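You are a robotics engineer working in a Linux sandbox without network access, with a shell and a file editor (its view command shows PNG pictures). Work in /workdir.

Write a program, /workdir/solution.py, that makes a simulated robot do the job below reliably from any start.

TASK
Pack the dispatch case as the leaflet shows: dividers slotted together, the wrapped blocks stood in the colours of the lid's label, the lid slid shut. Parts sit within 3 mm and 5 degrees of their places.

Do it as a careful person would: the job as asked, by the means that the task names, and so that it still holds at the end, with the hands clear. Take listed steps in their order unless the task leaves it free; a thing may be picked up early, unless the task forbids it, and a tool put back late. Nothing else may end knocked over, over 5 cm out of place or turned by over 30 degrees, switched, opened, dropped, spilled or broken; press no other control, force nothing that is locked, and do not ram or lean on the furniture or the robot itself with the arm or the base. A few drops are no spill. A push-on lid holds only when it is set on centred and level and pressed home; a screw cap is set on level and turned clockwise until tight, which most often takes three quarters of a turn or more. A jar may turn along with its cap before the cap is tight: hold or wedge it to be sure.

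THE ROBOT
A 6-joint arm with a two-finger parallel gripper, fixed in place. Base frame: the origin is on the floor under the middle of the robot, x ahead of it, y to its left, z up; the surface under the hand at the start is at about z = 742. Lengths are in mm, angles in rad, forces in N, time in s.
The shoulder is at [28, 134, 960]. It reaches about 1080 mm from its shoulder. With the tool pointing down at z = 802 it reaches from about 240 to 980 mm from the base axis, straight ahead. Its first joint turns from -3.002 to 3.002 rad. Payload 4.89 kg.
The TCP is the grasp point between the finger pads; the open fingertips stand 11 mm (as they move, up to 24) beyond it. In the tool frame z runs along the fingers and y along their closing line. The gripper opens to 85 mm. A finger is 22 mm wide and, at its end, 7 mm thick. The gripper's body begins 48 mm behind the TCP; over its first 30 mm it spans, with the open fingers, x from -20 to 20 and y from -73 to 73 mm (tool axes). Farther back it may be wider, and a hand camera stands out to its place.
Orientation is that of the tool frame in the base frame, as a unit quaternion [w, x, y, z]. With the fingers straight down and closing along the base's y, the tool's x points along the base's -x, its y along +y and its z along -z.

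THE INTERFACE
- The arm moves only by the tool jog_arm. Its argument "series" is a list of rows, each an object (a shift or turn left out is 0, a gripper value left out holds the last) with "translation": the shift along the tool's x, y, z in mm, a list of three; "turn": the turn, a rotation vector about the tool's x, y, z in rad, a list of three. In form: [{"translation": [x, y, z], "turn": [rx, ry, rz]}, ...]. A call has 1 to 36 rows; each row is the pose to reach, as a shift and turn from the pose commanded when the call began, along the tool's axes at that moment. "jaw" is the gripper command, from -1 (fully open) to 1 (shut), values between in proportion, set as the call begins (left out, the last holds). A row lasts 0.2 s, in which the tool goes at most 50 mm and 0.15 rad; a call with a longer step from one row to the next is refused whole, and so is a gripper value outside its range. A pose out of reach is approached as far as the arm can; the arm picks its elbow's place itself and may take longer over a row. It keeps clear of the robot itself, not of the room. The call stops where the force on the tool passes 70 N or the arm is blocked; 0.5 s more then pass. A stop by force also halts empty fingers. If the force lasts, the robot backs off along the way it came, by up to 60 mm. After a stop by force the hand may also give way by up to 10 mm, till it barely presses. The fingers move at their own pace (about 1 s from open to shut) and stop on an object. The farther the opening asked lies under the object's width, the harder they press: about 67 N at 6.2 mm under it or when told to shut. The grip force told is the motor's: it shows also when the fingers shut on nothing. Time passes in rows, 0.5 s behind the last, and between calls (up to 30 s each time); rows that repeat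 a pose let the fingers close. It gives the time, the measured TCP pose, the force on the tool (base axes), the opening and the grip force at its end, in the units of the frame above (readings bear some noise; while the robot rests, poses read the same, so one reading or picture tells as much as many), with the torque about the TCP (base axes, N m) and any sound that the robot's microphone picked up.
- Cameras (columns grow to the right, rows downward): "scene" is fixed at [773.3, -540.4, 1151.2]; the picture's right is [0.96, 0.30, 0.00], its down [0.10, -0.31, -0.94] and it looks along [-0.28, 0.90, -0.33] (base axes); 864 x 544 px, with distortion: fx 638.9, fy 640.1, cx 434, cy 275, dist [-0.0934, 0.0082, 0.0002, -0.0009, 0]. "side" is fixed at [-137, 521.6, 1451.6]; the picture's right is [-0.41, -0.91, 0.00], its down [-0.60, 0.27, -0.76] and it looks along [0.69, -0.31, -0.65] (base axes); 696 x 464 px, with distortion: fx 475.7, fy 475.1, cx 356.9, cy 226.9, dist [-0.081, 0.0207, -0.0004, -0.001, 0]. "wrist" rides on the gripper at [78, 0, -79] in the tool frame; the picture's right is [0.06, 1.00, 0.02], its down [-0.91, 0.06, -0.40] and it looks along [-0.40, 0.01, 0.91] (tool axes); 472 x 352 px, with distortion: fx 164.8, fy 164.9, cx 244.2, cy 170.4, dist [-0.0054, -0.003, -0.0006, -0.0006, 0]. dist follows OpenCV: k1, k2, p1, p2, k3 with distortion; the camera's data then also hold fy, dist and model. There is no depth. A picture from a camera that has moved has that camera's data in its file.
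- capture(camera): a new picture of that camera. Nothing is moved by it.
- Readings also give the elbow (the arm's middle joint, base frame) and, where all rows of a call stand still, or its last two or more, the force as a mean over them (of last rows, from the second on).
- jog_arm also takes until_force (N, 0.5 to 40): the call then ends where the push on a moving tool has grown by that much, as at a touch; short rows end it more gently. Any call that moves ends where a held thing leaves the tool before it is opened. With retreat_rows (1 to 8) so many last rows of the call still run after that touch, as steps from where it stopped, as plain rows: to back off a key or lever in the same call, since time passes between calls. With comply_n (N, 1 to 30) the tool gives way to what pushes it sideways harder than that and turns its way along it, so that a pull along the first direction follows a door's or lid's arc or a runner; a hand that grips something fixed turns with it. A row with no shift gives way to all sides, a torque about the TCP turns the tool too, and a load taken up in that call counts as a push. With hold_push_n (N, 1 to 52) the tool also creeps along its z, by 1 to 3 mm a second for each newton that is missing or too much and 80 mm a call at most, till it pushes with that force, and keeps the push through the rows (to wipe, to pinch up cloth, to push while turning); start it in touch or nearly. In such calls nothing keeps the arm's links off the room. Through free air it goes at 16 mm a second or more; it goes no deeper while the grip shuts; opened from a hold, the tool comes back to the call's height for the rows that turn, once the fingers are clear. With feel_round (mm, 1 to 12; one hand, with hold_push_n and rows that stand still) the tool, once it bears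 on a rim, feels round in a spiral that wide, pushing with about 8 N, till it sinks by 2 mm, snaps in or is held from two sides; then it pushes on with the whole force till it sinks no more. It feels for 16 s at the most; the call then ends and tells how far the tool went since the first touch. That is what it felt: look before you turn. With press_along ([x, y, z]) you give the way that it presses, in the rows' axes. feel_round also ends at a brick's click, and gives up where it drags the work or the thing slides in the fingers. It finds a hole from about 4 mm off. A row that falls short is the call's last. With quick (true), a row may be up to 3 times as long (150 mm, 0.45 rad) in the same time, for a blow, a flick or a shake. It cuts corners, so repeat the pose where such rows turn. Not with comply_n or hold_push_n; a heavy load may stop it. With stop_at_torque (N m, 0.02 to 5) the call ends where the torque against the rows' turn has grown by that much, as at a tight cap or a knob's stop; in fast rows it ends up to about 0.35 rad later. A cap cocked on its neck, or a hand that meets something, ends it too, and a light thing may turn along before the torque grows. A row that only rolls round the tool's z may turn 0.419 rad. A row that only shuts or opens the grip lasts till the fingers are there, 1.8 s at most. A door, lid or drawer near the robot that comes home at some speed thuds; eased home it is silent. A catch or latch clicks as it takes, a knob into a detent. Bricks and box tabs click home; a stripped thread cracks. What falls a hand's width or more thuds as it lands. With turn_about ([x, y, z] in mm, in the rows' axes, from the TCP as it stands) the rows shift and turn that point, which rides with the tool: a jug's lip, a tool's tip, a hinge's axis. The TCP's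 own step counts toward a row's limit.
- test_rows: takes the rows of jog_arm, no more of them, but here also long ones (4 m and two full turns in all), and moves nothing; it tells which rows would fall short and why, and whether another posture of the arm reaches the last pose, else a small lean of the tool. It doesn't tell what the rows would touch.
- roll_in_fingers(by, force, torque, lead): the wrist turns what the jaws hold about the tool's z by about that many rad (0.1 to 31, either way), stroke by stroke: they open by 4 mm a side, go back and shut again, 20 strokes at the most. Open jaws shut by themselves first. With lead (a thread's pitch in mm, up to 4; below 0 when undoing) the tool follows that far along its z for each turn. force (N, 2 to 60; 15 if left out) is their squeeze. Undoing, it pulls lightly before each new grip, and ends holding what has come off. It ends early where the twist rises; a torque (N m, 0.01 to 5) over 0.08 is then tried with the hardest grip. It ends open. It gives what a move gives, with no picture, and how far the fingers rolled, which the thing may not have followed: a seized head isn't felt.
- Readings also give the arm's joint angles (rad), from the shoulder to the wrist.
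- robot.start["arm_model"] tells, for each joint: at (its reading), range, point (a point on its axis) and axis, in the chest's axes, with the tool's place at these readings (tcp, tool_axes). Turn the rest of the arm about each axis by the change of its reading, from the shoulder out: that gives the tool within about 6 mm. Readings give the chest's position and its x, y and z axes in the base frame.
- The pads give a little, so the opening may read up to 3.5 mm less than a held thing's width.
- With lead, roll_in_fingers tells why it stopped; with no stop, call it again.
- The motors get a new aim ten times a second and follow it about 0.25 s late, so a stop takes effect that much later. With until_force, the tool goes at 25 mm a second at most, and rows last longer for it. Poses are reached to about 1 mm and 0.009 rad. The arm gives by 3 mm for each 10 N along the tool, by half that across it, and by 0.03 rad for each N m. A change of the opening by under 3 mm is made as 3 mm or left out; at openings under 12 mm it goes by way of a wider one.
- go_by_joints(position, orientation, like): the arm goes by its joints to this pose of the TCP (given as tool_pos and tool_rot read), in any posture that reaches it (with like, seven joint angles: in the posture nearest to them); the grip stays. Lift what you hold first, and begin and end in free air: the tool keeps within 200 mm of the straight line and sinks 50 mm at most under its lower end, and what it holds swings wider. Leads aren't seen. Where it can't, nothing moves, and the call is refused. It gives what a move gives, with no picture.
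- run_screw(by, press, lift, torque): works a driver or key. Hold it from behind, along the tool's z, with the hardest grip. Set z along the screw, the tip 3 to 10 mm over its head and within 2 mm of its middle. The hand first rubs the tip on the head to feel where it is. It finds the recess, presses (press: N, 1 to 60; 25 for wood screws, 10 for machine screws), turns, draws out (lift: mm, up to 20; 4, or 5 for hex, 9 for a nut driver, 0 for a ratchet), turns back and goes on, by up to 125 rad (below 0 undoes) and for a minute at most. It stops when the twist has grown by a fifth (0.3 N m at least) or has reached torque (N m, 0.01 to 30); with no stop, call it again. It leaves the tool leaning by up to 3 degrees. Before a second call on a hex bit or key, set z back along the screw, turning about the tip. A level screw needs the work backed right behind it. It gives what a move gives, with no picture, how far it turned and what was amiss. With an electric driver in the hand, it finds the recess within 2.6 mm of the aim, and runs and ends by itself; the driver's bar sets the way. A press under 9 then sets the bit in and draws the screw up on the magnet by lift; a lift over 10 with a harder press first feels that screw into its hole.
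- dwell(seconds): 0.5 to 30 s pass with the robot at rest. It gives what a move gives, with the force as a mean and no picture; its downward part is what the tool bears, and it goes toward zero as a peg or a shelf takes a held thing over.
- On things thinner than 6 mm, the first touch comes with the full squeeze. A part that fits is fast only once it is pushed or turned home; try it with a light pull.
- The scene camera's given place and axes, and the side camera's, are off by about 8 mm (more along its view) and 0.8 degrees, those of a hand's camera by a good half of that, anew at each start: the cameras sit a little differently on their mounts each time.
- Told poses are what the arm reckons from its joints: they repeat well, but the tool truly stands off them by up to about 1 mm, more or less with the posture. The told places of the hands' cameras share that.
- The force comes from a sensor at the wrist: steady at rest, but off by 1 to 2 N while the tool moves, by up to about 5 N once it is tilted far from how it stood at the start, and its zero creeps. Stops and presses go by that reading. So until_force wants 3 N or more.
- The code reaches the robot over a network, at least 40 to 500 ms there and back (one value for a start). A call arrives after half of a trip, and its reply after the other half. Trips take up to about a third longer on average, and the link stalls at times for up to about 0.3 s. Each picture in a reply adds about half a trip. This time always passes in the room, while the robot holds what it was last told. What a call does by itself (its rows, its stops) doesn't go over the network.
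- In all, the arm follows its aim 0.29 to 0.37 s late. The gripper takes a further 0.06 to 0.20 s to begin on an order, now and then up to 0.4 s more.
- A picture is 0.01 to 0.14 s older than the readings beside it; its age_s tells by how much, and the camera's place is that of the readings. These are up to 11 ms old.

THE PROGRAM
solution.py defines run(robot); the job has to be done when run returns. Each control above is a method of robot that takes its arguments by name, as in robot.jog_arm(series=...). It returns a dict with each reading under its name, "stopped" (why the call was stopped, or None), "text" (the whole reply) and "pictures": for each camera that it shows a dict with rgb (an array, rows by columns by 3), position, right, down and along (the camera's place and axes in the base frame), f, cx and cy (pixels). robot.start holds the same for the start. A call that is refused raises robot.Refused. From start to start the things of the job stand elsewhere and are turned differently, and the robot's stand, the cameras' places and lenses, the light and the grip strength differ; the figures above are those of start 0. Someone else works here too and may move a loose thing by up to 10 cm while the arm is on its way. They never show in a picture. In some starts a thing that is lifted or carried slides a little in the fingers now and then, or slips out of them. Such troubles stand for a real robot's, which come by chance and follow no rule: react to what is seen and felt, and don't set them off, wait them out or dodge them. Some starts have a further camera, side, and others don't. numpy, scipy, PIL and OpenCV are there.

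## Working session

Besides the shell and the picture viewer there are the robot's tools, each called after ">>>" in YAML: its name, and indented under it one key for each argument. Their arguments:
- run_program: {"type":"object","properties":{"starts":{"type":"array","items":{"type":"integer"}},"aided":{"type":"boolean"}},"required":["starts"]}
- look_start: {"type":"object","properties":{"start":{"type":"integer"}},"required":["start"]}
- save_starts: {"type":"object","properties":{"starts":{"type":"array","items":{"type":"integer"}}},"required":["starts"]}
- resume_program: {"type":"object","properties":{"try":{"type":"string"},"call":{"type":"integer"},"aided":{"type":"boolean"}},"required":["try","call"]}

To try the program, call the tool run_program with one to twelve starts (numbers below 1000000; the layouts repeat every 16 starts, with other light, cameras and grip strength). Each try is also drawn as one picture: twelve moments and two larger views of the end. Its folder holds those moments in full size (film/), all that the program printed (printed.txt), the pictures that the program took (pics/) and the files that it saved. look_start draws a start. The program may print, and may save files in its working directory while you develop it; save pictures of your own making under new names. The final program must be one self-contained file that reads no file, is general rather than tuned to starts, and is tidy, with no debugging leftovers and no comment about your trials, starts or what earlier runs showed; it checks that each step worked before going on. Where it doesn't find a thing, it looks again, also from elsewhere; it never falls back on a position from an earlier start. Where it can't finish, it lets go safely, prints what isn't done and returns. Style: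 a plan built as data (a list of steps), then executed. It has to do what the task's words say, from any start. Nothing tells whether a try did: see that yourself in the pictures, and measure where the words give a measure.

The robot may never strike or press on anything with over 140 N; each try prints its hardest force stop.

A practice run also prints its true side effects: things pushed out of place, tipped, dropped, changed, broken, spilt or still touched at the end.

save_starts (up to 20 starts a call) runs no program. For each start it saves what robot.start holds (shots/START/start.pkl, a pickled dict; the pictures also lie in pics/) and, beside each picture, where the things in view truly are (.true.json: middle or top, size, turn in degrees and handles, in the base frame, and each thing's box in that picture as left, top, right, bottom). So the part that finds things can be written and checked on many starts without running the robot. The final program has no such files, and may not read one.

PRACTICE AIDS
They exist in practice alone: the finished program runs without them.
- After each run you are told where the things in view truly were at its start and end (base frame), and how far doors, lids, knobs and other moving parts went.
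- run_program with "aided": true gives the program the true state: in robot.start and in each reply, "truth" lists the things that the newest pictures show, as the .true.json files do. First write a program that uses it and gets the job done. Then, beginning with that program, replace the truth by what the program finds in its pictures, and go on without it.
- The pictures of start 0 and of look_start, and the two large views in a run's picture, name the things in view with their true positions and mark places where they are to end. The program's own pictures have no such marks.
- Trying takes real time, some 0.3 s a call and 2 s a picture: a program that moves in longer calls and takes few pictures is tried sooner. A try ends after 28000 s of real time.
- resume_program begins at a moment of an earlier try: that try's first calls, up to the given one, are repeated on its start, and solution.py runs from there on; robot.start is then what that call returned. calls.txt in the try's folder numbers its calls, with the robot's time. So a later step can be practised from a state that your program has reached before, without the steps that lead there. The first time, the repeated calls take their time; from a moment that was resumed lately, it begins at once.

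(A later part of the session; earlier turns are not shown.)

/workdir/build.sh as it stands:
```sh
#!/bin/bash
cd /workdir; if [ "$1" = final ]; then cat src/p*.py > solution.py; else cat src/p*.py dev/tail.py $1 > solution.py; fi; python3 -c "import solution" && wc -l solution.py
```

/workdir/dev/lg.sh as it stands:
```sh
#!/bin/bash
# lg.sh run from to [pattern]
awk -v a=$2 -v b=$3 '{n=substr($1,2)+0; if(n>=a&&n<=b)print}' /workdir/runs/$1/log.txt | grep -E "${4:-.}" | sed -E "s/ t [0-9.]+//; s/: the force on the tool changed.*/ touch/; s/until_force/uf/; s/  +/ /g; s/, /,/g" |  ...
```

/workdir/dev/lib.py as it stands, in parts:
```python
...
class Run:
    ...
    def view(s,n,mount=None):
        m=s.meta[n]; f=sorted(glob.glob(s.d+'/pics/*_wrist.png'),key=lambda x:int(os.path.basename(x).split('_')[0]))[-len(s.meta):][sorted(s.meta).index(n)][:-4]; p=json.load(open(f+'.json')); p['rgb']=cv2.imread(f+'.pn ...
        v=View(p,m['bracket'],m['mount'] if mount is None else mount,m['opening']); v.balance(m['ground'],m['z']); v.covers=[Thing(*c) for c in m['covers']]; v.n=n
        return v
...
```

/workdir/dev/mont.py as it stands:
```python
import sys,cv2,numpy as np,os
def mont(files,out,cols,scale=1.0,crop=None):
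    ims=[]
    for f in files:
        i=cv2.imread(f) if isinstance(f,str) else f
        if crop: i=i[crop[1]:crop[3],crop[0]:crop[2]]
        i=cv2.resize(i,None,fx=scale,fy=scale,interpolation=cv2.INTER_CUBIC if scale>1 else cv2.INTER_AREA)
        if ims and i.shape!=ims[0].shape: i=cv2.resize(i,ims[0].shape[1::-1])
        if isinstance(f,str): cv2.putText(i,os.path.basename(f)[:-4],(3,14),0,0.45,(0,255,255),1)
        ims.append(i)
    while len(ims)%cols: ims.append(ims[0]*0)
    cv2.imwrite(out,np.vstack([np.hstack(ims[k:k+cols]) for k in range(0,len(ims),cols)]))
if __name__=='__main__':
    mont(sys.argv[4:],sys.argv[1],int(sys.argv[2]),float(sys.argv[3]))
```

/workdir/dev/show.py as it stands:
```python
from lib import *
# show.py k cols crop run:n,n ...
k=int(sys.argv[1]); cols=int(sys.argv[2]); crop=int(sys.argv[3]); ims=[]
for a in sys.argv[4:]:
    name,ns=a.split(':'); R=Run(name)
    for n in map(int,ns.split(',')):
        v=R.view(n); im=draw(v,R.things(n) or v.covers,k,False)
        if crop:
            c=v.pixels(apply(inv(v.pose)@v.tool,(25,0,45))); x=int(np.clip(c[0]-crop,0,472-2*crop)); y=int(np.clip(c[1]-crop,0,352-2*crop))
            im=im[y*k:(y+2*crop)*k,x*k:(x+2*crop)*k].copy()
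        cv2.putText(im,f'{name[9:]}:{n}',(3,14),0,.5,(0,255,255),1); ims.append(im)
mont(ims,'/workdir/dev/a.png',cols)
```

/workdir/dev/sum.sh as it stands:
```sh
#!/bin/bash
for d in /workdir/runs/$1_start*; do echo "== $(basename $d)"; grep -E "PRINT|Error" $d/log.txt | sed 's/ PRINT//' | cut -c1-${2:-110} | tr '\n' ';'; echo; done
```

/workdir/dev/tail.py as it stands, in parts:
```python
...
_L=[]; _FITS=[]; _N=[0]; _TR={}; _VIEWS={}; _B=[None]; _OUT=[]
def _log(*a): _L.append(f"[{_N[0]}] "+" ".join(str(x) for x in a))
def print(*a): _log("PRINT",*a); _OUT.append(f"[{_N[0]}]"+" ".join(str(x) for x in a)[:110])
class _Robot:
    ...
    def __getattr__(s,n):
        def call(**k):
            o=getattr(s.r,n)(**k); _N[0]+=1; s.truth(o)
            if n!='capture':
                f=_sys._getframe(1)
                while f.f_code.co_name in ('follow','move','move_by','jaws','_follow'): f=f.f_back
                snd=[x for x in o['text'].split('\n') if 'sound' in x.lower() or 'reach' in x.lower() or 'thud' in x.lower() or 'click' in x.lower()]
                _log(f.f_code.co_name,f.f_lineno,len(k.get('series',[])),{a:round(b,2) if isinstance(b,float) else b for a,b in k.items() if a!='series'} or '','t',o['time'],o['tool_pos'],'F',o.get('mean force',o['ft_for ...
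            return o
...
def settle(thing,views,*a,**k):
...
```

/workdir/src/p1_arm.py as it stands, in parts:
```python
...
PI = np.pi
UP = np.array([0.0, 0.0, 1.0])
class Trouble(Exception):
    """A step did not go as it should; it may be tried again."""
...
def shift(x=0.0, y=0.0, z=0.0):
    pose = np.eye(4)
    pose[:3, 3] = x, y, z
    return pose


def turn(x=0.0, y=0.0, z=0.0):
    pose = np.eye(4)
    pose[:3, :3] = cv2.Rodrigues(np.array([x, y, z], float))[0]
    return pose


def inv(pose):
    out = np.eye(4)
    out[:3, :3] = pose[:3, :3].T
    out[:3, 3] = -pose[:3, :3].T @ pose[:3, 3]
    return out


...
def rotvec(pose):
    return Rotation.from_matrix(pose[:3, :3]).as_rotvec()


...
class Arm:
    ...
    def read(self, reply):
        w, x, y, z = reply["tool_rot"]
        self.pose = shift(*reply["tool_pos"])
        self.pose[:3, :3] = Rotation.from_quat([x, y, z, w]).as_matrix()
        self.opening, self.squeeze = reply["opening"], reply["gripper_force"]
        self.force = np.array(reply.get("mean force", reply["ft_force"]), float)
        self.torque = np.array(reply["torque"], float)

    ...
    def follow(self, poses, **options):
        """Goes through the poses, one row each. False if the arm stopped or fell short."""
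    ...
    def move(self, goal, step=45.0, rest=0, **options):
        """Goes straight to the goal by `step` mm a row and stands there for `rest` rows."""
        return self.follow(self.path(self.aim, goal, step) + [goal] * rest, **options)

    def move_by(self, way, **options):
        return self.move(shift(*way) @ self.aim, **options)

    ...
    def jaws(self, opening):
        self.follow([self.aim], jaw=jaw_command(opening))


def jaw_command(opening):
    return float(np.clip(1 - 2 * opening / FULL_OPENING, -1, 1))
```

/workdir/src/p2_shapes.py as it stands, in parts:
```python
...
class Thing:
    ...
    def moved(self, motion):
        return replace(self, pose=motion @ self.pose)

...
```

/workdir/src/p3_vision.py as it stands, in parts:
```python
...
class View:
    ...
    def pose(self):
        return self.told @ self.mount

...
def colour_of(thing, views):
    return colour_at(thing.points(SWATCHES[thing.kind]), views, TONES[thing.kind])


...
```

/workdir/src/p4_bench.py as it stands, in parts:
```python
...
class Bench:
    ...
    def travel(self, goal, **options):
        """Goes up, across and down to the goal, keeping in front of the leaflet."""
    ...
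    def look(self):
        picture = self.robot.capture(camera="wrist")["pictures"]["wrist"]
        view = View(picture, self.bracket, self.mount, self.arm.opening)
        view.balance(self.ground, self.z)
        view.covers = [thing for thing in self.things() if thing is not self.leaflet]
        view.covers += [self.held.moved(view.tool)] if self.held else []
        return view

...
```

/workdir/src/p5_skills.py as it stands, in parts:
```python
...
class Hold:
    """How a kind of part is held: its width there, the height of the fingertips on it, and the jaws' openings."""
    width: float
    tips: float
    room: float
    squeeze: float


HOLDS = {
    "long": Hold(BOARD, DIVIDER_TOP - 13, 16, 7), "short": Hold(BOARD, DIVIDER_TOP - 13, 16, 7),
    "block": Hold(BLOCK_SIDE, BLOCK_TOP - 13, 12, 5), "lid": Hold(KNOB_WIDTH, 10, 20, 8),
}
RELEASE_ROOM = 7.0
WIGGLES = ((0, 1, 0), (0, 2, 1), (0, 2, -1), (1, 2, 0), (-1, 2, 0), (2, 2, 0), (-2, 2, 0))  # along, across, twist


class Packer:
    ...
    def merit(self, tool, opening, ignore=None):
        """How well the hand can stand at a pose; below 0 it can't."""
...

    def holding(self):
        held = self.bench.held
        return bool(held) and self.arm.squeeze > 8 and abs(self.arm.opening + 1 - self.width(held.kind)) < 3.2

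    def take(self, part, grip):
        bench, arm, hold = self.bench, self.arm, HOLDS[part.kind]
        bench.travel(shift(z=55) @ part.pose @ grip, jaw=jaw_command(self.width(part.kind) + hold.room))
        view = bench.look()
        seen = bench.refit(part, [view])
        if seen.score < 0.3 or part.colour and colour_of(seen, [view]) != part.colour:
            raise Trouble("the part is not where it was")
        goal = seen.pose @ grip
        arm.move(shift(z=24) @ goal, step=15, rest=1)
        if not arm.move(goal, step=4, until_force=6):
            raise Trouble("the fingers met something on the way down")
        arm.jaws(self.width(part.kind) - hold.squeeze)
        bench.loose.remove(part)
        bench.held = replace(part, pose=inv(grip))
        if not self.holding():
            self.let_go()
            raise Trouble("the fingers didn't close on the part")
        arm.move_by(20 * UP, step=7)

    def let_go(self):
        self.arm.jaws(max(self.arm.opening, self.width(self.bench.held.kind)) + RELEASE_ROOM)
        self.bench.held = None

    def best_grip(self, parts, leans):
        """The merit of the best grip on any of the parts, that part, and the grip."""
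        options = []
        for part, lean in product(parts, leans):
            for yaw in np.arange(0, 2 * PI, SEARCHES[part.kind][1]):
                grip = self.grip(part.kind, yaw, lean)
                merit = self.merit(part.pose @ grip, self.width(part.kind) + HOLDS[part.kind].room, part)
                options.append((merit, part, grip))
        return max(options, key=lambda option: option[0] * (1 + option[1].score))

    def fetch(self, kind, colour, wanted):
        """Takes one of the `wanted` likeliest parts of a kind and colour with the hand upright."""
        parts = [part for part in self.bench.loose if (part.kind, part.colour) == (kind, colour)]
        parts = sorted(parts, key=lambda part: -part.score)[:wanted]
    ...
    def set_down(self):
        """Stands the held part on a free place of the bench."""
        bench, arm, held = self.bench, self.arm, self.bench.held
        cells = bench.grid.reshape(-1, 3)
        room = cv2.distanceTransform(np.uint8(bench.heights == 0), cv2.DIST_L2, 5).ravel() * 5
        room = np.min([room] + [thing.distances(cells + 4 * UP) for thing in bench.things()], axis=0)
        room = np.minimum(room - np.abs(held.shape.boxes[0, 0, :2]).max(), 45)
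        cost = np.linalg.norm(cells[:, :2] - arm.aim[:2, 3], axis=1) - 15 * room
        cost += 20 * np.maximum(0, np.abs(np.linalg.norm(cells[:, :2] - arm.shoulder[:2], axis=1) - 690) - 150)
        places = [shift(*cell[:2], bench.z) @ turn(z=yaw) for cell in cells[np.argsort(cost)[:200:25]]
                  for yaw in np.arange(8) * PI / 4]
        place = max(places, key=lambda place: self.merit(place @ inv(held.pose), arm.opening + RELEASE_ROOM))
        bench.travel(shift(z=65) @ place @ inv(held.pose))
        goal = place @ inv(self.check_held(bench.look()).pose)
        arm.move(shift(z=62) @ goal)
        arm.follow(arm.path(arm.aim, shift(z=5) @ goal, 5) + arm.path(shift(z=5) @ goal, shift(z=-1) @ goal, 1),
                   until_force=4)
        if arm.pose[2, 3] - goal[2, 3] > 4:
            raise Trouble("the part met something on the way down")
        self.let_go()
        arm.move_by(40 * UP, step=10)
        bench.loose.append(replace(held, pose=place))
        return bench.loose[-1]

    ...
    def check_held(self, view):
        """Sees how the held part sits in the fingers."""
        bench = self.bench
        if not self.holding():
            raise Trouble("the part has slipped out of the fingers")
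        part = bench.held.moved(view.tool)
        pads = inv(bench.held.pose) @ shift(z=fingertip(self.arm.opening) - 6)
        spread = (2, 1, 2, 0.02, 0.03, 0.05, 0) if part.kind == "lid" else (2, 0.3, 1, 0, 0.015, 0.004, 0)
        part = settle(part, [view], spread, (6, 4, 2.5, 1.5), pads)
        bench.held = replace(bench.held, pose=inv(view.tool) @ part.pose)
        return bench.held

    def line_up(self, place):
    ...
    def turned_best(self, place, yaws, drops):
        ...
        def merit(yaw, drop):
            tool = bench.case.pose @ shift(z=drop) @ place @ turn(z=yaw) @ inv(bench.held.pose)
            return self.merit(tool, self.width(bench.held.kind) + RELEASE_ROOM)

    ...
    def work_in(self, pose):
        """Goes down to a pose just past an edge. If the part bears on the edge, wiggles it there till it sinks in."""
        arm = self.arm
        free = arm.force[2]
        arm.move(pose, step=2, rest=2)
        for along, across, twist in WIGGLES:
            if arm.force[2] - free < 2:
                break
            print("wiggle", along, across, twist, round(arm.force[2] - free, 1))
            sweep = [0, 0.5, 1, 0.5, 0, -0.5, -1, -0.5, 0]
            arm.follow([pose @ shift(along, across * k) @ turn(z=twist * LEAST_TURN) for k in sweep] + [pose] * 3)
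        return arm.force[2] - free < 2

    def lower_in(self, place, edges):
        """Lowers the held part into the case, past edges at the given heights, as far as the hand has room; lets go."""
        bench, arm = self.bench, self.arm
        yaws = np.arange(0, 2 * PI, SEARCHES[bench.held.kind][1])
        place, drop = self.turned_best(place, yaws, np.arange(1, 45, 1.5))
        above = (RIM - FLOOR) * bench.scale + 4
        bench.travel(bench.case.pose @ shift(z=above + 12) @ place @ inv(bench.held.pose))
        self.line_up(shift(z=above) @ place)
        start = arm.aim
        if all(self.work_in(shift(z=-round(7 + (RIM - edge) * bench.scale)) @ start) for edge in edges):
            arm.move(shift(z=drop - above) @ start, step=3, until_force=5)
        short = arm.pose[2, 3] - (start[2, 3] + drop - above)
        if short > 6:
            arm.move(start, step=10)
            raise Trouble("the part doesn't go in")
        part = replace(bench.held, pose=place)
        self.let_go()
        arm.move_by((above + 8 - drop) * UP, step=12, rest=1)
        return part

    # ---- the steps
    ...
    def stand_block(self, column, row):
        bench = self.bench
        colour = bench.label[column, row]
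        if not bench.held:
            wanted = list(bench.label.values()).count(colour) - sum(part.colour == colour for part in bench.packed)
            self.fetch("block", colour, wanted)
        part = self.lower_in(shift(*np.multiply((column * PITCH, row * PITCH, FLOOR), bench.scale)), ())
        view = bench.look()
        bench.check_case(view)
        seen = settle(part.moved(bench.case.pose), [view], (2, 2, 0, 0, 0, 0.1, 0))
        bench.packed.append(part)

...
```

```bash
cd /workdir; cat runs/017_start4/x.txt runs/017_start7/x.txt
```

```text
full 18.2 [[155.0, 120.0, 81.0], [141.0, 6.0, 33.0], [141.0, 6.0, 33.0]]
free 25.0:24.8 24.9:24.8 24.8:24.8 24.7:24.8 24.6:24.8 24.5:24.8 24.4:23.9 24.3:23.9 24.2:23.9 24.1:23.9 24.0:23.9 23.9:23.9 23.8:23.9 23.7:23.9 23.6:23.9 23.5:23.9 23.4:22.8 23.3:22.8 23.2:22.8 23.1:22.8
0 24.9 25.2 25.2 0.3 0.1 0.1 0.0 0.0 0.0
0 24.8 25.2 25.2 0.0 0.1 0.1 0.1 0.1 0.1
0 24.7 24.8 25.2 1.4 0.7 0.0 0.1 0.0 0.0
0 24.6 24.8 25.2 1.1 0.8 0.2 0.9 1.2 0.2
0 24.5 24.8 25.2 1.4 0.7 0.9 1.7 1.7 0.8
0 24.4 24.8 25.2 1.0 1.2 1.5 1.0 0.3 0.6
0 24.3 24.8 25.2 0.9 0.5 1.4 1.0 1.1 0.6
0 24.2 24.8 25.2 1.5 0.8 0.9 0.7 1.5 0.5
0 24.1 24.8 25.2 1.2 1.0 1.3 1.0 0.9 0.8
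0 24.0 22.8 24.8 0.8 1.9 17.8 0.0 0.1 0.1
1 24.5 24.8 25.2 0.9 0.9 1.1 1.2 1.4 0.5
1 24.4 24.8 25.2 1.0 1.2 1.2 1.4 0.3 1.5
1 24.3 24.8 25.2 1.3 1.0 0.8 1.0 1.0 0.9
1 24.2 24.8 25.2 0.6 1.0 0.7 1.2 1.1 1.0
1 24.1 24.8 25.2 1.1 1.1 1.1 0.9 0.9 1.2
1 24.0 22.0 24.4 1.9 16.9 0.1 0.0 0.1 0.0
2 24.5 24.8 25.2 0.3 1.1 1.0 1.3 0.7 1.0
2 24.4 24.8 25.2 1.0 1.4 0.9 1.3 0.8 1.0
2 24.3 24.8 25.2 1.5 1.2 1.0 0.6 0.7 0.8
2 24.2 24.8 25.2 1.2 1.2 1.2 0.9 0.2 1.3
2 24.1 24.8 25.2 0.7 1.1 0.7 1.2 0.9 0.7
2 24.0 21.6 24.8 1.6 1.0 1.3 1.7 15.5 0.1
2 23.9 23.7 23.7 0.1 0.0 0.0 0.1 0.0 0.0
3 24.5 24.8 25.2 0.6 0.1 0.9 1.0 1.1 1.2
3 24.4 24.8 25.2 1.3 1.3 1.2 0.8 1.4 1.1
3 24.3 24.8 25.2 0.8 1.1 0.5 0.6 0.8 1.1
3 24.2 24.8 25.2 1.3 0.4 1.1 1.2 0.7 0.8
3 24.1 24.8 25.2 1.4 1.0 1.1 0.3 1.1 0.4
3 24.0 23.2 24.8 1.7 1.8 1.1 1.0 1.8 18.4
3 23.9 23.9 23.9 0.0 0.1 0.0 0.1 0.0 0.0
full 68.7 [[151.0, 117.0, 79.0], [138.0, 6.0, 32.0], [138.0, 6.0, 32.0]]
free 25.0:24.8 24.9:24.8 24.8:24.8 24.7:24.8 24.6:25.2 24.5:24.0 24.4:24.0 24.3:24.0 24.2:24.5 24.1:24.5 24.0:24.5 23.9:24.5 23.8:24.5 23.7:23.1 23.6:23.1 23.5:23.6 23.4:23.1 23.3:23.1 23.2:23.1 23.1:23.1
0 24.3 24.5 24.5 0.3 0.4 0.1 0.2 0.0 0.0
0 24.2 24.5 24.8 0.0 0.3 0.0 0.1 0.1 0.2
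0 24.1 24.5 24.5 0.0 0.3 0.1 0.1 0.1 0.6
0 24.0 24.0 24.5 1.9 1.6 1.2 1.2 1.2 0.4
0 23.9 24.0 24.5 2.2 1.6 0.7 1.2 0.9 0.9
0 23.8 24.0 24.5 2.3 1.4 1.3 0.8 0.6 1.7
0 23.7 24.0 24.5 2.5 2.3 1.6 1.1 1.0 0.6
0 23.6 24.0 24.5 2.6 1.8 1.5 0.9 4.0 1.8
0 23.5 23.6 24.0 1.1 4.0 2.8 1.7 0.9 4.1
0 23.4 23.6 24.0 2.1 1.6 4.5 2.0 2.0 3.9
0 23.3 23.6 24.0 2.6 1.6 5.2 2.5 2.0 4.4
0 23.2 23.6 26.4 2.7 0.1 0.1 0.1 0.0 0.0
1 23.9 24.0 24.5 2.4 1.6 1.2 1.7 1.2 0.7
1 23.8 24.0 24.5 2.4 1.8 0.6 0.7 1.5 3.0
1 23.7 24.0 24.5 1.8 1.1 1.3 0.8 0.5 1.1
1 23.6 24.0 24.5 2.7 1.9 1.5 1.3 0.7 2.6
1 23.5 23.6 24.0 1.6 1.2 4.0 2.3 1.9 1.6
1 23.4 23.6 24.0 4.0 2.7 1.5 4.7 2.3 1.9
1 23.3 23.6 24.0 4.7 2.9 1.9 4.6 2.3 1.7
1 23.2 23.1 24.0 4.6 1.9 1.5 4.5 2.6 0.0
1 23.1 23.1 23.6 0.0 0.0 0.6 0.0 0.3 0.1
1 23.0 23.1 23.6 0.6 0.0 0.1 0.1 0.1 0.0
2 23.9 24.0 24.5 0.0 2.8 1.2 1.2 0.9 1.0
2 23.8 24.0 24.5 3.1 2.0 1.3 1.1 0.8 0.2
2 23.7 24.0 24.5 2.7 1.5 1.2 1.4 0.7 3.2
2 23.6 24.0 24.5 2.3 1.3 1.3 1.5 3.1 1.9
2 23.5 23.6 24.0 1.3 1.1 3.2 2.4 1.5 1.5
2 23.4 23.6 24.0 3.8 2.1 1.4 0.9 4.1 3.1
2 23.3 23.1 24.0 1.5 4.4 2.3 0.0 0.0 0.0
3 23.9 24.0 24.5 0.5 0.9 2.5 1.4 1.6 1.2
3 23.8 24.0 24.5 1.6 1.1 2.5 1.6 1.3 0.9
3 23.7 24.0 24.5 1.0 0.8 1.0 3.1 1.5 1.8
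3 23.6 24.0 24.5 0.5 1.3 3.2 2.2 1.6 1.0
3 23.5 23.6 24.0 4.3 2.3 1.6 1.1 3.0 2.5
3 23.4 23.1 24.0 1.3 1.4 4.4 2.5 1.9 0.1
3 23.3 22.8 23.1 0.0 0.0 0.0 0.2 0.4 0.5
3 23.2 22.8 23.1 0.0 0.0 0.0 0.1 0.0 0.1
```

```bash
cd /workdir; python3 - <<'E'
import re
p='src/p5_skills.py'; s=open(p).read()
s=s.replace('''    """How a kind of part is held: its width there, the height of the fingertips on it, and the jaws' openings."""
    width: float
    tips: float
    room: float
    squeeze: float
''','''    """How a kind of part is held: its width there, the height of the fingertips on it, the room that the open jaws
    leave, and how far it may sit off its place in them (x, y, z and the turns about them)."""
    width: float
    tips: float
    room: float
    play: tuple
''')
s=s.replace('''    "long": Hold(BOARD, DIVIDER_TOP - 13, 16, 7), "short": Hold(BOARD, DIVIDER_TOP - 13, 16, 7),
    "block": Hold(BLOCK_SIDE, BLOCK_TOP - 13, 12, 5), "lid": Hold(KNOB_WIDTH, 10, 20, 8),
}
RELEASE_ROOM = 7.0
WIGGLES = ((0, 1, 0), (0, 2, 1), (0, 2, -1), (1, 2, 0), (-1, 2, 0), (2, 2, 0), (-2, 2, 0))  # along, across, twist
''','''    "long": Hold(BOARD, DIVIDER_TOP - 13, 16, (0, 0.3, 0, 0, 0, 0.004)),
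    "short": Hold(BOARD, DIVIDER_TOP - 13, 16, (0, 0.3, 0, 0, 0, 0.004)),
    "block": Hold(BLOCK_SIDE, BLOCK_TOP - 12, 12, (1, 0.3, 1, 0, 0.02, 0.01)),
    "lid": Hold(KNOB_WIDTH, 10, 20, (2, 1, 2, 0.02, 0.03, 0.05)),
}
SOFT_SQUEEZE = 0.68     # how far under its width a block is gripped: from 1 mm on, the jaws would dent it
RELEASE_ROOM = 4.0
WIGGLES = ((0, 2, 0), (0, 2, 1), (0, 2, -1), (2, 3, 0), (-2, 3, 0), (3, 3, 1), (-3, 3, -1))  # along, across, twist
''')
a=s.index('    def holding(self):'); b=s.index('    def best_grip')
s=s[:a]+'''    def holding(self):
        held = self.bench.held
        if held and held.kind == "block":
            return self.arm.mean_squeeze() > 0.35
        return bool(held) and self.arm.squeeze > 8 and abs(self.arm.opening + 1 - self.width(held.kind)) < 3.2

    def close_on(self, kind):
        """Shuts the jaws on a part. A block is first squared up, then pinched till a light grip takes."""
        arm, width = self.arm, self.width(kind)
        if kind != "block":
            return arm.jaws(0)
        arm.jaws(width - 0.2)
        for enough in np.linspace(1.4, 0.6, 6):
            arm.jaws(width + RELEASE_ROOM)
            arm.jaws(width - SOFT_SQUEEZE)
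            if arm.squeeze > enough and arm.mean_squeeze() > enough - 0.2:
                break

    def take(self, part, grip):
        bench, arm = self.bench, self.arm
        opening = self.width(part.kind) + HOLDS[part.kind].room
        hovers = [shift(z=55) @ part.pose @ grip]
        if part.kind in DIVIDER_HALF:
            asides = [hovers[0] @ turn(z=roll) for roll in (PI / 2, -PI / 2)]
            hovers.insert(0, max(asides, key=lambda tool: self.merit(tool, opening)))
        views = []
        for hover in hovers:
            bench.travel(hover, jaw=jaw_command(opening))
            views.append(bench.look())
        seen = settle(part, views, (4, 4, 1.5, 0, 0, 0.1, 0) if part.kind in DIVIDER_HALF else ON_BENCH)
        _log("seen", (inv(part.pose) @ seen.pose)[:3, 3], seen.score)
        if seen.score < 0.3 or part.colour and colour_of(seen, views) != part.colour:
            raise Trouble("the part is not where it was")
        goal = seen.pose @ grip
        arm.move(shift(z=24) @ goal, step=15, rest=1)
        if not arm.move(goal, step=4, until_force=6):
            raise Trouble("the fingers met something on the way down")
        off = inv(goal) @ arm.pose
        self.close_on(part.kind)
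        bench.loose.remove(part)
        bench.held = replace(part, pose=inv(grip @ shift(x=off[0, 3], z=off[2, 3]) @ turn(y=rotvec(off)[1])))
        if not self.holding():
            self.let_go()
            raise Trouble("the fingers didn't close on the part")
        arm.move_by(20 * UP, step=7)

    def release_opening(self):
        return max(13.0, self.width(self.bench.held.kind) + RELEASE_ROOM)

    def let_go(self):
        self.arm.jaws(self.release_opening())
        self.bench.held = None

'''+s[b:]
s=s.replace('''        spread = (2, 1, 2, 0.02, 0.03, 0.05, 0) if part.kind == "lid" else (2, 0.3, 1, 0, 0.015, 0.004, 0)
        part = settle(part, [view], spread, (6, 4, 2.5, 1.5), pads)
        bench.held = replace(bench.held, pose=inv(view.tool) @ part.pose)
        return bench.held
''','''        return settle(part, [view], (*HOLDS[part.kind].play, 0), (6, 4, 2.5, 1.5), pads).moved(inv(view.tool))
''')
s=s.replace("return self.merit(tool, self.width(bench.held.kind) + RELEASE_ROOM)","return self.merit(tool, self.release_opening())")
s=s.replace("arm.opening + RELEASE_ROOM))","self.release_opening()))")
s=s.replace('''        free = arm.force[2]
''','''        free, torque = arm.force[2], arm.torque
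''').replace('''round(arm.force[2] - free, 1))''','''round(arm.force[2] - free, 1), round((arm.torque - torque) @ pose[:3, 1], 2))''')
s=s.replace('''        part = replace(bench.held, pose=place)
        self.let_go()''','''        part = replace(bench.held, pose=place)
        if part.kind == "block":
            self.check_held(bench.look())
            _log("drop", drop)
        self.let_go()''')
s=s.replace('''(2, 2, 0, 0, 0, 0.1, 0))
        bench.packed.append(part)''','''(2, 2, 0, 0, 0, 0.1, 0))
        bench.packed.append(part)''')
open(p,'w').write(s)
p='src/p1_arm.py'; s=open(p).read()
s=s.replace('''        self.follow([self.aim], jaw=jaw_command(opening))
''','''        self.follow([self.aim], jaw=jaw_command(opening))

    def mean_squeeze(self):
        return np.mean([self.robot.dwell(seconds=0.5)["gripper_force"] for _ in range(3)] + [self.squeeze])
''')
open(p,'w').write(s)
p='dev/tail.py'; s=open(p).read()
s=s.replace("if n!='capture':","if n=='dwell': _L[-1]+=' '+str(o['gripper_force'])\n            elif n!='capture':")
open(p,'w').write(s)
E
./build.sh
```

```text
1279 solution.py
```

>>> run_program:
  starts: [0,1,4,7]
  aided: true

```text
start 0: the program ran to its end; ended at 1022 s after 674 calls; force stops 0; side effects: case block is still touched; picture: runs/018_start0/film.png
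truly, at the start (base frame, mm): dispatch case middle [572.0, 422.0, 782.0], turned -37.0 degrees; long divider middle [365.0, 520.0, 762.0], turned -42.0 degrees; long divider middle [388.0, 545.0, 762.0], turned -42.0 degrees; short divider middle [309.0, 446.0, 758.0], turned -49.0 degrees; short divider middle [342.0, 495.0, 762.0], turned -42.0 degrees; short divider middle [410.0, 570.0, 762.0], turned -42.0 degrees; copper wrapped block middle [674.0, 86.0, 770.0], turned -166.0 degrees; silver wrapped block middle [723.0, 54.0, 770.0], turned -166.0 degrees; dark wrapped block middle [822.0, 149.0, 770.0], turned -7.0 degrees; silver wrapped block middle [691.0, 265.0, 770.0], turned 47.0 degrees; dark wrapped block middle [748.0, 178.0, 770.0], turned 139.0 degrees; copper wrapped block middle [537.0, 308.0, 770.0], turned 16.0 degrees; copper wrapped block middle [580.0, 81.0, 770.0], turned 61.0 degrees; dark wrapped block middle [671.0, 359.0, 770.0], turned -68.0 degrees; silver wrapped block middle [652.0, 26.0, 770.0], turned 34.0 degrees; dark wrapped block middle [735.0, 313.0, 770.0], turned 126.0 degrees
truly, at the end (base frame, mm): dispatch case middle [571.0, 422.0, 782.0], turned -37.0 degrees; long divider middle [561.0, 409.0, 766.0], turned -37.0 degrees; long divider middle [581.0, 435.0, 766.0], turned -37.0 degrees; short divider middle [571.0, 422.0, 766.0], turned -127.0 degrees; short divider middle [598.0, 401.0, 766.0], turned 53.0 degrees; short divider middle [544.0, 442.0, 766.0], turned 53.0 degrees; copper wrapped block middle [550.0, 478.0, 778.0], turned -127.0 degrees; silver wrapped block middle [578.0, 459.0, 778.0], turned -127.0 degrees; dark wrapped block middle [537.0, 405.0, 808.0], turned 53.0 degrees; silver wrapped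 block middle [631.0, 417.0, 778.0], turned 53.0 degrees; dark wrapped block middle [612.0, 391.0, 778.0], turned 143.0 degrees; copper wrapped block middle [583.0, 411.0, 778.0], turned 52.0 degrees; copper wrapped block middle [580.0, 81.0, 770.0], turned 61.0 degrees; dark wrapped block middle [604.0, 437.0, 778.0], turned -37.0 degrees; silver wrapped block middle [564.0, 384.0, 855.0], turned 53.0 degrees; dark wrapped block middle [529.0, 453.0, 778.0], turned 53.0 degrees
[639]stand block 3 of row 3: the part doesn't go in
[674]stand block 3 of row 3: the part doesn't go in
[674]Not done: stand block 3 of row 3; stand block 4 of row 3; slide the lid shut cpu 58

start 1: the program ran to its end; ended at 972 s after 651 calls; force stops 0; side effects: none; picture: runs/018_start1/film.png
truly, at the start (base frame, mm): dispatch case middle [163.0, 667.0, 788.0], turned -173.0 degrees; long divider middle [-17.0, 620.0, 769.0], turned 4.0 degrees; long divider middle [-19.0, 654.0, 769.0], turned 4.0 degrees; short divider middle [-11.0, 520.0, 769.0], turned 4.0 degrees; short divider middle [-13.0, 554.0, 769.0], turned 4.0 degrees; short divider middle [-15.0, 587.0, 769.0], turned 4.0 degrees; copper wrapped block middle [336.0, 582.0, 777.0], turned 85.0 degrees; silver wrapped block middle [357.0, 644.0, 777.0], turned 128.0 degrees; dark wrapped block middle [473.0, 654.0, 777.0], turned -111.0 degrees; silver wrapped block middle [372.0, 542.0, 777.0], turned 120.0 degrees; dark wrapped block middle [426.0, 467.0, 777.0], turned 127.0 degrees; copper wrapped block middle [313.0, 656.0, 777.0], turned -95.0 degrees; copper wrapped block middle [473.0, 442.0, 777.0], turned -63.0 degrees; dark wrapped block middle [401.0, 733.0, 777.0], turned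 -9.0 degrees; silver wrapped block middle [551.0, 692.0, 777.0], turned -89.0 degrees; dark wrapped block middle [565.0, 516.0, 777.0], turned 105.0 degrees
truly, at the end (base frame, mm): dispatch case middle [165.0, 667.0, 788.0], turned -173.0 degrees; long divider middle [162.0, 684.0, 773.0], turned 7.0 degrees; long divider middle [167.0, 650.0, 773.0], turned 7.0 degrees; short divider middle [132.0, 663.0, 773.0], turned 98.0 degrees; short divider middle [165.0, 667.0, 773.0], turned 97.0 degrees; short divider middle [198.0, 671.0, 773.0], turned 97.0 degrees; copper wrapped block middle [182.0, 668.0, 785.0], turned 97.0 degrees; silver wrapped block middle [211.0, 706.0, 785.0], turned -173.0 degrees; dark wrapped block middle [214.0, 673.0, 785.0], turned -172.0 degrees; silver wrapped block middle [118.0, 626.0, 785.0], turned 98.0 degrees; dark wrapped block middle [177.0, 701.0, 785.0], turned -83.0 degrees; copper wrapped block middle [148.0, 663.0, 785.0], turned 8.0 degrees; copper wrapped block middle [111.0, 693.0, 785.0], turned 7.0 degrees; dark wrapped block middle [116.0, 660.0, 785.0], turned -82.0 degrees; silver wrapped block middle [186.0, 634.0, 785.0], turned -84.0 degrees; dark wrapped block middle [153.0, 630.0, 785.0], turned -173.0 degrees
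[646]lid in 12.5
[651]lid [ 0.5  0.8 -0.6] 0.95
[651]The case is packed and shut. cpu 31

start 4: the program ran to its end; ended at 1178 s after 813 calls; force stops 0; side effects: none; picture: runs/018_start4/film.png
truly, at the start (base frame, mm): dispatch case middle [239.0, 636.0, 786.0], turned 176.0 degrees; long divider middle [31.0, 610.0, 766.0], turned 177.0 degrees; long divider middle [34.0, 680.0, 766.0], turned -3.0 degrees; short divider middle [28.0, 540.0, 766.0], turned -3.0 degrees; short divider middle [29.0, 575.0, 766.0], turned -3.0 degrees; short divider middle [33.0, 645.0, 766.0], turned 177.0 degrees; copper wrapped block middle [582.0, 522.0, 774.0], turned 69.0 degrees; silver wrapped block middle [488.0, 616.0, 774.0], turned -57.0 degrees; dark wrapped block middle [367.0, 693.0, 774.0], turned 150.0 degrees; silver wrapped block middle [334.0, 549.0, 774.0], turned 159.0 degrees; dark wrapped block middle [514.0, 665.0, 774.0], turned -107.0 degrees; copper wrapped block middle [473.0, 408.0, 774.0], turned 71.0 degrees; copper wrapped block middle [450.0, 697.0, 774.0], turned 75.0 degrees; dark wrapped block middle [503.0, 486.0, 774.0], turned 75.0 degrees; silver wrapped block middle [530.0, 733.0, 774.0], turned 89.0 degrees; dark wrapped block middle [604.0, 572.0, 774.0], turned -173.0 degrees
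truly, at the end (base frame, mm): dispatch case middle [239.0, 630.0, 786.0], turned 179.0 degrees; long divider middle [239.0, 647.0, 769.0], turned 179.0 degrees; long divider middle [238.0, 613.0, 769.0], turned -1.0 degrees; short divider middle [204.0, 631.0, 769.0], turned 90.0 degrees; short divider middle [239.0, 630.0, 769.0], turned 89.0 degrees; short divider middle [274.0, 629.0, 769.0], turned -91.0 degrees; copper wrapped block middle [291.0, 595.0, 782.0], turned 89.0 degrees; silver wrapped block middle [256.0, 594.0, 782.0], turned -1.0 degrees; dark wrapped block middle [258.0, 666.0, 782.0], turned 88.0 degrees; silver wrapped block middle [293.0, 663.0, 813.0], turned -91.0 degrees; dark wrapped block middle [290.0, 628.0, 782.0], turned 179.0 degrees; copper wrapped block middle [473.0, 408.0, 774.0], turned 71.0 degrees; copper wrapped block middle [222.0, 630.0, 782.0], turned 89.0 degrees; dark wrapped block middle [101.0, 650.0, 766.0], turned 177.0 degrees; silver wrapped block middle [194.0, 645.0, 798.0], turned -79.0 degrees; dark wrapped block middle [220.0, 598.0, 782.0], turned -93.0 degrees
[795]stand block 3 of row 3: no such part is to be seen
[813]stand block 3 of row 3: no such part is to be seen
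[813]Not done: stand block 3 of row 3; stand block 4 of row 3; slide the lid shut cpu 117

start 7: the program ran to its end; ended at 1310 s after 716 calls; force stops 0; side effects: none; picture: runs/018_start7/film.png
truly, at the start (base frame, mm): dispatch case middle [605.0, 406.0, 772.0], turned -66.0 degrees; long divider middle [395.0, 568.0, 753.0], turned -41.0 degrees; long divider middle [418.0, 594.0, 753.0], turned -41.0 degrees; short divider middle [328.0, 491.0, 753.0], turned -41.0 degrees; short divider middle [351.0, 517.0, 753.0], turned -41.0 degrees; short divider middle [373.0, 542.0, 753.0], turned -41.0 degrees; copper wrapped block middle [652.0, 150.0, 761.0], turned -62.0 degrees; silver wrapped block middle [571.0, 170.0, 761.0], turned -66.0 degrees; dark wrapped block middle [787.0, 198.0, 761.0], turned -45.0 degrees; silver wrapped block middle [614.0, 195.0, 761.0], turned -33.0 degrees; dark wrapped block middle [670.0, 263.0, 761.0], turned 139.0 degrees; copper wrapped block middle [700.0, 19.0, 761.0], turned 120.0 degrees; copper wrapped block middle [703.0, 191.0, 761.0], turned -35.0 degrees; dark wrapped block middle [762.0, 154.0, 761.0], turned -66.0 degrees; silver wrapped block middle [397.0, 391.0, 761.0], turned 106.0 degrees; dark wrapped block middle [923.0, 262.0, 761.0], turned 8.0 degrees
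truly, at the end (base frame, mm): dispatch case middle [603.0, 410.0, 772.0], turned -66.0 degrees; long divider middle [587.0, 403.0, 756.0], turned 114.0 degrees; long divider middle [618.0, 417.0, 756.0], turned 114.0 degrees; short divider middle [590.0, 441.0, 756.0], turned 24.0 degrees; short divider middle [602.0, 410.0, 756.0], turned 24.0 degrees; short divider middle [616.0, 378.0, 756.0], turned 24.0 degrees; copper wrapped block middle [609.0, 394.0, 769.0], turned 24.0 degrees; silver wrapped block middle [578.0, 381.0, 769.0], turned -67.0 degrees; dark wrapped block middle [623.0, 364.0, 769.0], turned -156.0 degrees; silver wrapped block middle [551.0, 443.0, 769.0], turned 24.0 degrees; dark wrapped block middle [642.0, 410.0, 769.0], turned 113.0 degrees; copper wrapped block middle [592.0, 348.0, 769.0], turned 114.0 degrees; copper wrapped block middle [613.0, 471.0, 769.0], turned 24.0 degrees; dark wrapped block middle [582.0, 455.0, 769.0], turned 23.0 degrees; silver wrapped block middle [655.0, 376.0, 769.0], turned 114.0 degrees; dark wrapped block middle [563.0, 411.0, 769.0], turned 24.0 degrees
[711]lid in 12.5
[716]lid [ 0.3  0.2 -0.3] 0.93
[716]The case is packed and shut. cpu 44
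```

```bash
cd /workdir; dev/sum.sh 018
```

```text
== 018_start0
[66] long proud -0.7;[92] long proud -0.3;[118] short proud -0.6;[143] short proud -0.3;[168] short proud -0.5;[605] stand block 3 of row 3: the part doesn't go in 2.1 2.3 2.1;[639] stand block 3 of row 3: the part doesn't go in 2.4 1.9 2.3;[674] stand block 3 of row 3: the part doesn't go in;[674] Not done: stand block 3 of row 3; stand block 4 of row 3; slide the lid shut;
== 018_start1
[66] long proud -0.2;[92] long proud -0.6;[117] short proud -0.3;[143] short proud -0.5;[169] short proud -0.4;[646] lid in 12.5;[651] lid [ 0.5  0.8 -0.6] 0.95;[651] The case is packed and shut.;
== 018_start4
[66] long proud -0.5;[92] long proud -0.6;[108] wiggle 0 2 0 3.6 -0.18;[119] short proud -0.5;[135] wiggle 0 2 0 5.8 0.27;[146] short proud -0.4;[172] short proud -0.4;[350] stand block 4 of row 1: the part has slipped out of the fingers 0.0 0.1 0.2;[561] stand block 4 of row 2: the part doesn't go in 1.2 1.5 0.7;[596] stand block 4 of row 2: the part doesn't go in 1.3 1.0 1.3;[735] stand block 2 of row 3: the part doesn't go in 1.3 1.3 1.5;[776] stand block 3 of row 3: no such part is to be seen;[795] stand block 3 of row 3: no such part is to be seen;[813] stand block 3 of row 3: no such part is to be seen;[813] Not done: stand block 3 of row 3; stand block 4 of row 3; slide the lid shut;
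== 018_start7
[57] wiggle 0 2 0 7.2 -0.39;[68] long proud -0.2;[93] long proud -0.3;[118] short proud -0.3;[144] short proud -0.1;[169] short proud -0.2;[570] stand block 2 of row 3: the part doesn't go in 1.9 1.8 2.1;[711] lid in 12.5;[716] lid [ 0.3  0.2 -0.3] 0.93;[716] The case is packed and shut.;
```

```bash
cd /workdir; cat > dev/blk.sh <<'E'
#!/bin/bash
# per block: drop, in-hand fit before release, fit after release
for d in /workdir/runs/$1; do echo "== $(basename $d)"; grep -E "===== stand|drop|fit stand_block block|fit check_held block|PRINT stand" $d/log.txt | awk '/=====/{name=$5 $8} /check_held/{held=$0; sub(/.* d /,"",held)} /drop/{drop=$3} /PRINT/{print "   ",$0} /fit stand_block/{x=$0; sub(/.* d /,"",x); print $1,name,"drop",drop,"held",held,"| after",x}' | sed -E 's/  +/ /g; s/\[ /[/g'; done
E
chmod +x dev/blk.sh; dev/blk.sh "018_start[047]"
```

```text
== 018_start0
[203] 11 drop 28.0 held [1.71 -0.12 -2.22] [-0. -13. 0.] sc 0.68 | after [-1.75 0.67 0. ] [0. 0. 74.] sc 0.55
[241] 21 drop 13.0 held [2.3 -0.05 -1.14] [0. -29. 0.] sc 0.61 | after [-0.12 0.72 0. ] [0. 0. -4.] sc 0.73
[276] 31 drop 13.0 held [-1.41 -0.3 0.33] [-0. 2. 2.] sc 0.59 | after [0.31 -1.05 0. ] [0. 0. 18.] sc 0.57
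[315] 41 drop 16.0 held [2.87 0.16 -1.25] [-0. -38. -2.] sc 0.58 | after [-1.71 -0.3 0. ] [0. 0. 19.] sc 0.75
[364] 12 drop 13.0 held [1.01 0. 0.93] [-0. -2. 0.] sc 0.5 | after [3.96 -0.3 0. ] [0. 0. -6.] sc 0.59
[399] 22 drop 13.0 held [0.03 -0.4 -1.13] [-0. -0. 3.] sc 0.66 | after [-0.55 0.19 0. ] [0. 0. -5.] sc 0.67
[441] 32 drop 13.0 held [1.41 -0.06 -0.39] [-0. -17. -0.] sc 0.65 | after [-1.4 0.49 0. ] [0. 0. 2.] sc 0.69
[480] 42 drop 14.5 held [-0.44 0.82 -1.26] [19. -0. 5.] sc 0.68 | after [-0.75 -0.06 0. ] [0. 0. 32.] sc 0.6
[521] 13 drop 28.0 held [0.28 0. 0.17] [-0. -5. -1.] sc 0.72 | after [-2.55 -0.84 0. ] [0. 0. -13.] sc 0.64
[570] 23 drop 13.0 held [0. -0.42 0.39] [-1. -0. 0.] sc 0.22 | after [-0.32 -0.61 0. ] [0. 0. 71.] sc 0.26
 [605] PRINT stand block 3 of row 3: the part doesn't go in 2.1 2.3 2.1
 [639] PRINT stand block 3 of row 3: the part doesn't go in 2.4 1.9 2.3
 [674] PRINT stand block 3 of row 3: the part doesn't go in
== 018_start4
[222] 11 drop 28.0 held [-0.03 0. -0.01] [0. 1. 2.] sc 0.61 | after [0.41 -0.14 0. ] [0. 0. -10.] sc 0.72
[263] 21 drop 11.5 held [0.22 -0. 0.19] [0. -1. -2.] sc 0.49 | after [-1.18 -0.18 0. ] [0. 0. 10.] sc 0.7
[312] 31 drop 10.0 held [-0.35 0. -0.29] [-0. 1. 1.] sc 0.46 | after [0.72 0.83 0. ] [0. 0. -35.] sc 0.56
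 [350] PRINT stand block 4 of row 1: the part has slipped out of the fingers 0.0 0.1 0.2
[416] 41 drop 14.5 held [0.9 0. 0.76] [0. -3. -0.] sc 0.05 | after [1.6 0.01 0. ] [0. 0. 13.] sc 0.39
[455] 12 drop 11.5 held [-1.29 0.89 -0.73] [-0. 30. -8.] sc 0.6 | after [-0.92 -0.12 0. ] [0. 0. -4.] sc 0.65
[489] 22 drop 11.5 held [0.32 0.34 -1.17] [-0. -7. -0.] sc 0.64 | after [-1.21 -1.29 0. ] [0. 0. -11.] sc 0.63
[528] 32 drop 11.5 held [-0.83 0.43 -0.25] [-0. 8. -4.] sc 0.72 | after [-1.27 0.37 0. ] [0. 0. 8.] sc 0.69
 [561] PRINT stand block 4 of row 2: the part doesn't go in 1.2 1.5 0.7
 [596] PRINT stand block 4 of row 2: the part doesn't go in 1.3 1.0 1.3
[647] 42 drop 11.5 held [-0.73 0. -0.68] [-0. -3. -0.] sc 0.11 | after [-0.09 1.3 0. ] [0. 0. -234.] sc 0.36
[688] 13 drop 28.0 held [0.43 0.84 1.49] [57. -0. -4.] sc 0.65 | after [0.36 3.1 0. ] [0. 0. 50.] sc 0.44
 [735] PRINT stand block 2 of row 3: the part doesn't go in 1.3 1.3 1.5
[776] 23 drop 11.5 held [0.12 1.76 -0.33] [20. 0. 3.] sc 0.51 | after [-1.31 1.58 0. ] [0. 0. -17.] sc 0.59
 [776] PRINT stand block 3 of row 3: no such part is to be seen
 [795] PRINT stand block 3 of row 3: no such part is to be seen
 [813] PRINT stand block 3 of row 3: no such part is to be seen
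== 018_start7
[202] 11 drop 29.5 held [0.28 0.35 -1.25] [5. 0. -0.] sc 0.76 | after [0.95 1.28 0. ] [0. 0. -5.] sc 0.67
[237] 21 drop 13.0 held [2.07 0.14 -1.11] [0. -28. -0.] sc 0.65 | after [-1.81 0.72 0. ] [0. 0. 20.] sc 0.8
[277] 31 drop 13.0 held [-0.54 -0.21 -0.46] [-0. 3. 3.] sc 0.49 | after [0.27 1.76 0. ] [0. 0. 64.] sc 0.48
[319] 41 drop 17.5 held [0.46 -0.29 -0.36] [-0. -8. 5.] sc 0.8 | after [-0.97 -0.13 0. ] [0. 0. 26.] sc 0.77
[353] 12 drop 13.0 held [1.84 -0.36 1.77] [-0. -46. 4.] sc 0.46 | after [0.8 0.1 0. ] [0. 0. -11.] sc 0.53
[388] 22 drop 13.0 held [-0.66 1.5 -0.19] [17. -0. 8.] sc 0.68 | after [1.06 1.36 0. ] [0. 0. 13.] sc 0.64
[425] 32 drop 13.0 held [-0.05 -0.84 -0.75] [-16. -0. 4.] sc 0.73 | after [0.57 0.87 0. ] [0. 0. -12.] sc 0.7
[460] 42 drop 13.0 held [-2.14 0.09 -1.4 ] [0. 51. -0.] sc 0.57 | after [-0.86 -0.88 0. ] [0. 0. -19.] sc 0.56
[495] 13 drop 29.5 held [0. -0.57 0.32] [-18. 0. 2.] sc 0.7 | after [-0.58 0.19 0. ] [0. 0. -39.] sc 0.67
 [570] PRINT stand block 2 of row 3: the part doesn't go in 1.9 1.8 2.1
[621] 23 drop 13.0 held [-1.17 0. -1.06] [-0. 3. 0.] sc 0.08 | after [-3.74 0.53 0. ] [0. 0. -67.] sc 0.43
[662] 33 drop 13.0 held [0.06 0. 0.06] [0. -0. 0.] sc 0.57 | after [-1.37 0.63 0. ] [0. 0. -10.] sc 0.75
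[697] 43 drop 17.5 held [-0.09 0. -0.24] [-0. -10. 3.] sc 0.7 | after [-1.43 0.77 0. ] [0. 0. 18.] sc 0.62
```

```bash
cd /workdir; dev/lg.sh 018_start0 535 606 "TRUTH|take|line_up|lower_in|fit|error|travel" 190; cd dev; python3 show.py 2 4 85 018_start0:$(python3 -c "
from lib import *
print(','.join(str(n) for n in Run('018_start0').meta if 515<n<605))")
```

```text
[540] TRUTH dark wrapped block [822.0,149.0,790.0] -8.0 [762.0,819.0]
[540] take 977 3 [822.2,147.5,830.2] F [0.0,-1.1,-0.5] T [0.17,-0.01,-0.02] op 23.7 2.3 
[541] TRUTH dark wrapped block [823.0,149.0,876.0] -8.0 [848.0,905.0]
[542] TRUTH dark wrapped block [537.0,404.0,864.0] 53.0 [836.0,892.0]
[542] travel 699 12 [536.8,403.5,903.8] F [0.0,-1.1,-0.3] T [0.15,0.01,0.0] op 23.7 2.5 
[543] fit check_case case [570.76 420.8 741.79] -37.3 d [-0.25 0.04 0. ] [0. 0. 1.] sc 0.88 2.1 2.3 2.8
[546] fit check_held block dark [536.9 404.26 834.2 ] 142.7 d [ 0.16 -0.63 -1.34] [-9. 0. -1.] sc 0.55
[546] error [-0.65 0.09 9.71] [ 0.93 12.36 0.75]
[547] TRUTH dark wrapped block [537.0,405.0,854.0] 53.0 [826.0,883.0]
[548] fit check_case case [571.05 420.85 741.79] -37.3 d [0.2 0.21 0. ] [ 0. 0. -1.] sc 0.87 2.8 2.6 2.7
[551] fit check_held block dark [534.83 400.08 826.38] 143.2 d [-0.64 4.69 0.44] [55. -0. 7.] sc 0.51
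[551] error [-0.31 0.62 1.7 ] [ -1.5 -63.92 9.38]
[552] TRUTH dark wrapped block [538.0,408.0,852.0] 52.0 [824.0,881.0]
[553] fit check_case case [570.99 420.75 741.79] -37.3 d [ 0.01 -0.11 0. ] [ 0. 0. -0.] sc 0.88 2.9 2.2 2.6
[556] fit check_held block dark [539.29 408.88 823.79] 142.3 d [ 0.16 -1.02 -0.33] [-23. -0. 0.] sc 0.64
[556] error [-0.03 -1.07 -0.85] [ 0.2 76.02 -6.41]
[558] fit check_case case [571.14 420.66 741.79] -37.3 d [0.18 0.02 0. ] [0. 0. 0.] sc 0.85 2.9 1.7 2.3
[561] fit check_held block dark [535.09 400.91 824.23] 142.8 d [-0.15 2.28 -0.55] [29. -0. 1.] sc 0.62
[561] error [ 0.35 0.2 -0.38] [ -0.63 -58.83 2.48]
[563] TRUTH dark wrapped block [537.0,405.0,808.0] 53.0 [778.0,838.0]
[563] lower_in 1095 21 {'uf': 5} [537.7,404.3,832.0] F [0.2,-0.8,1.9] T [0.13,-0.04,0.0] op 23.7 3.3 2.9 2.6 2.8
[567] fit check_held block dark [539.07 406.64 764.32] 142.7 d [ 0. -0.42 0.39] [-1. -0. 0.] sc 0.22
[569] lower_in 1105 7 [537.3,404.2,901.1] F [0.2,-0.7,-0.5] T [0.11,0.01,-0.01] op 28.5 0.1 
[570] fit check_case case [570.89 420.79 741.79] -37.3 d [-0.29 -0.05 0. ] [0. 0. 1.] sc 0.88
[570] fit stand_block block dark [537.51 404.4 749.54] 146.8 d [-0.32 -0.61 0. ] [ 0. 0. 71.] sc 0.26
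[572] travel 699 14 {'jaw': 0.15} [651.7,25.3,865.3] F [0.4,-0.7,-0.1] T [0.1,0.04,0.0] op 36.5 0.0 
[573] fit take block silver [650.79 25.33 741.79] 34.0 d [-0.49 0.28 0. ] [ 0. 0. 32.] sc 0.56
[574] take 967 4 [651.1,25.5,833.8] F [0.2,-0.4,0.1] T [0.06,0.02,-0.01] op 36.5 0.0 
[575] take 968 6 {'uf': 6} [650.9,25.3,810.0] F [0.0,-1.0,-0.1] T [0.17,-0.01,-0.02] op 36.5 0.0 
[591] TRUTH silver wrapped block [652.0,26.0,790.0] 34.0 [762.0,818.0]
[591] take 977 3 [650.7,25.7,830.1] F [-0.3,-0.9,-1.3] T [0.14,-0.06,-0.01] op 23.7 2.2 
[592] TRUTH silver wrapped block [651.0,27.0,876.0] 34.0 [848.0,904.0]
[593] TRUTH silver wrapped block [563.0,385.0,864.0] 53.0 [836.0,893.0]
[593] travel 699 12 [563.5,383.4,904.2] F [0.0,-0.8,-0.6] T [0.12,-0.01,0.01] op 23.7 1.9 
[594] fit check_case case [570.8 420.86 741.79] -37.3 d [-0.11 0. 0. ] [ 0. 0. -0.] sc 0.83 1.7 2.1 2.4
[597] fit check_held block silver [564.13 384.54 834.52] 53.1 d [ 1.58 -0.03 -1.44] [ 0. -14. 1.] sc 0.84
[597] error [-0.02 -0.5 10.03] [-4.73 13.55 6.4 ]
[598] TRUTH silver wrapped block [564.0,385.0,854.0] 53.0 [826.0,882.0]
[599] fit check_case case [570.99 420.87 741.79] -37.3 d [0.15 0.12 0. ] [0. 0. 1.] sc 0.82 1.9 2.2 2.5
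[602] fit check_held block silver [564.35 384.5 824.45] 52.5 d [ 1.52 -0.01 -1.27] [ 0. -15. 0.] sc 0.83
[602] error [ 0.4 -0.21 -0.03] [ 0.15 7.31 -3.73]
[604] TRUTH silver wrapped block [564.0,384.0,814.0] 53.0 [786.0,842.0]
[604] lower_in 1095 21 {'uf': 5} [564.1,383.8,853.9] F [0.2,-1.0,0.6] T [0.13,0.04,0.0] op 23.7 2.5 stopped in row 17 touch
[605] lower_in 1098 5 [563.5,383.8,894.4] F [0.1,-0.4,-0.5] T [0.08,0.01,-0.01] op 23.7 2.4 
```

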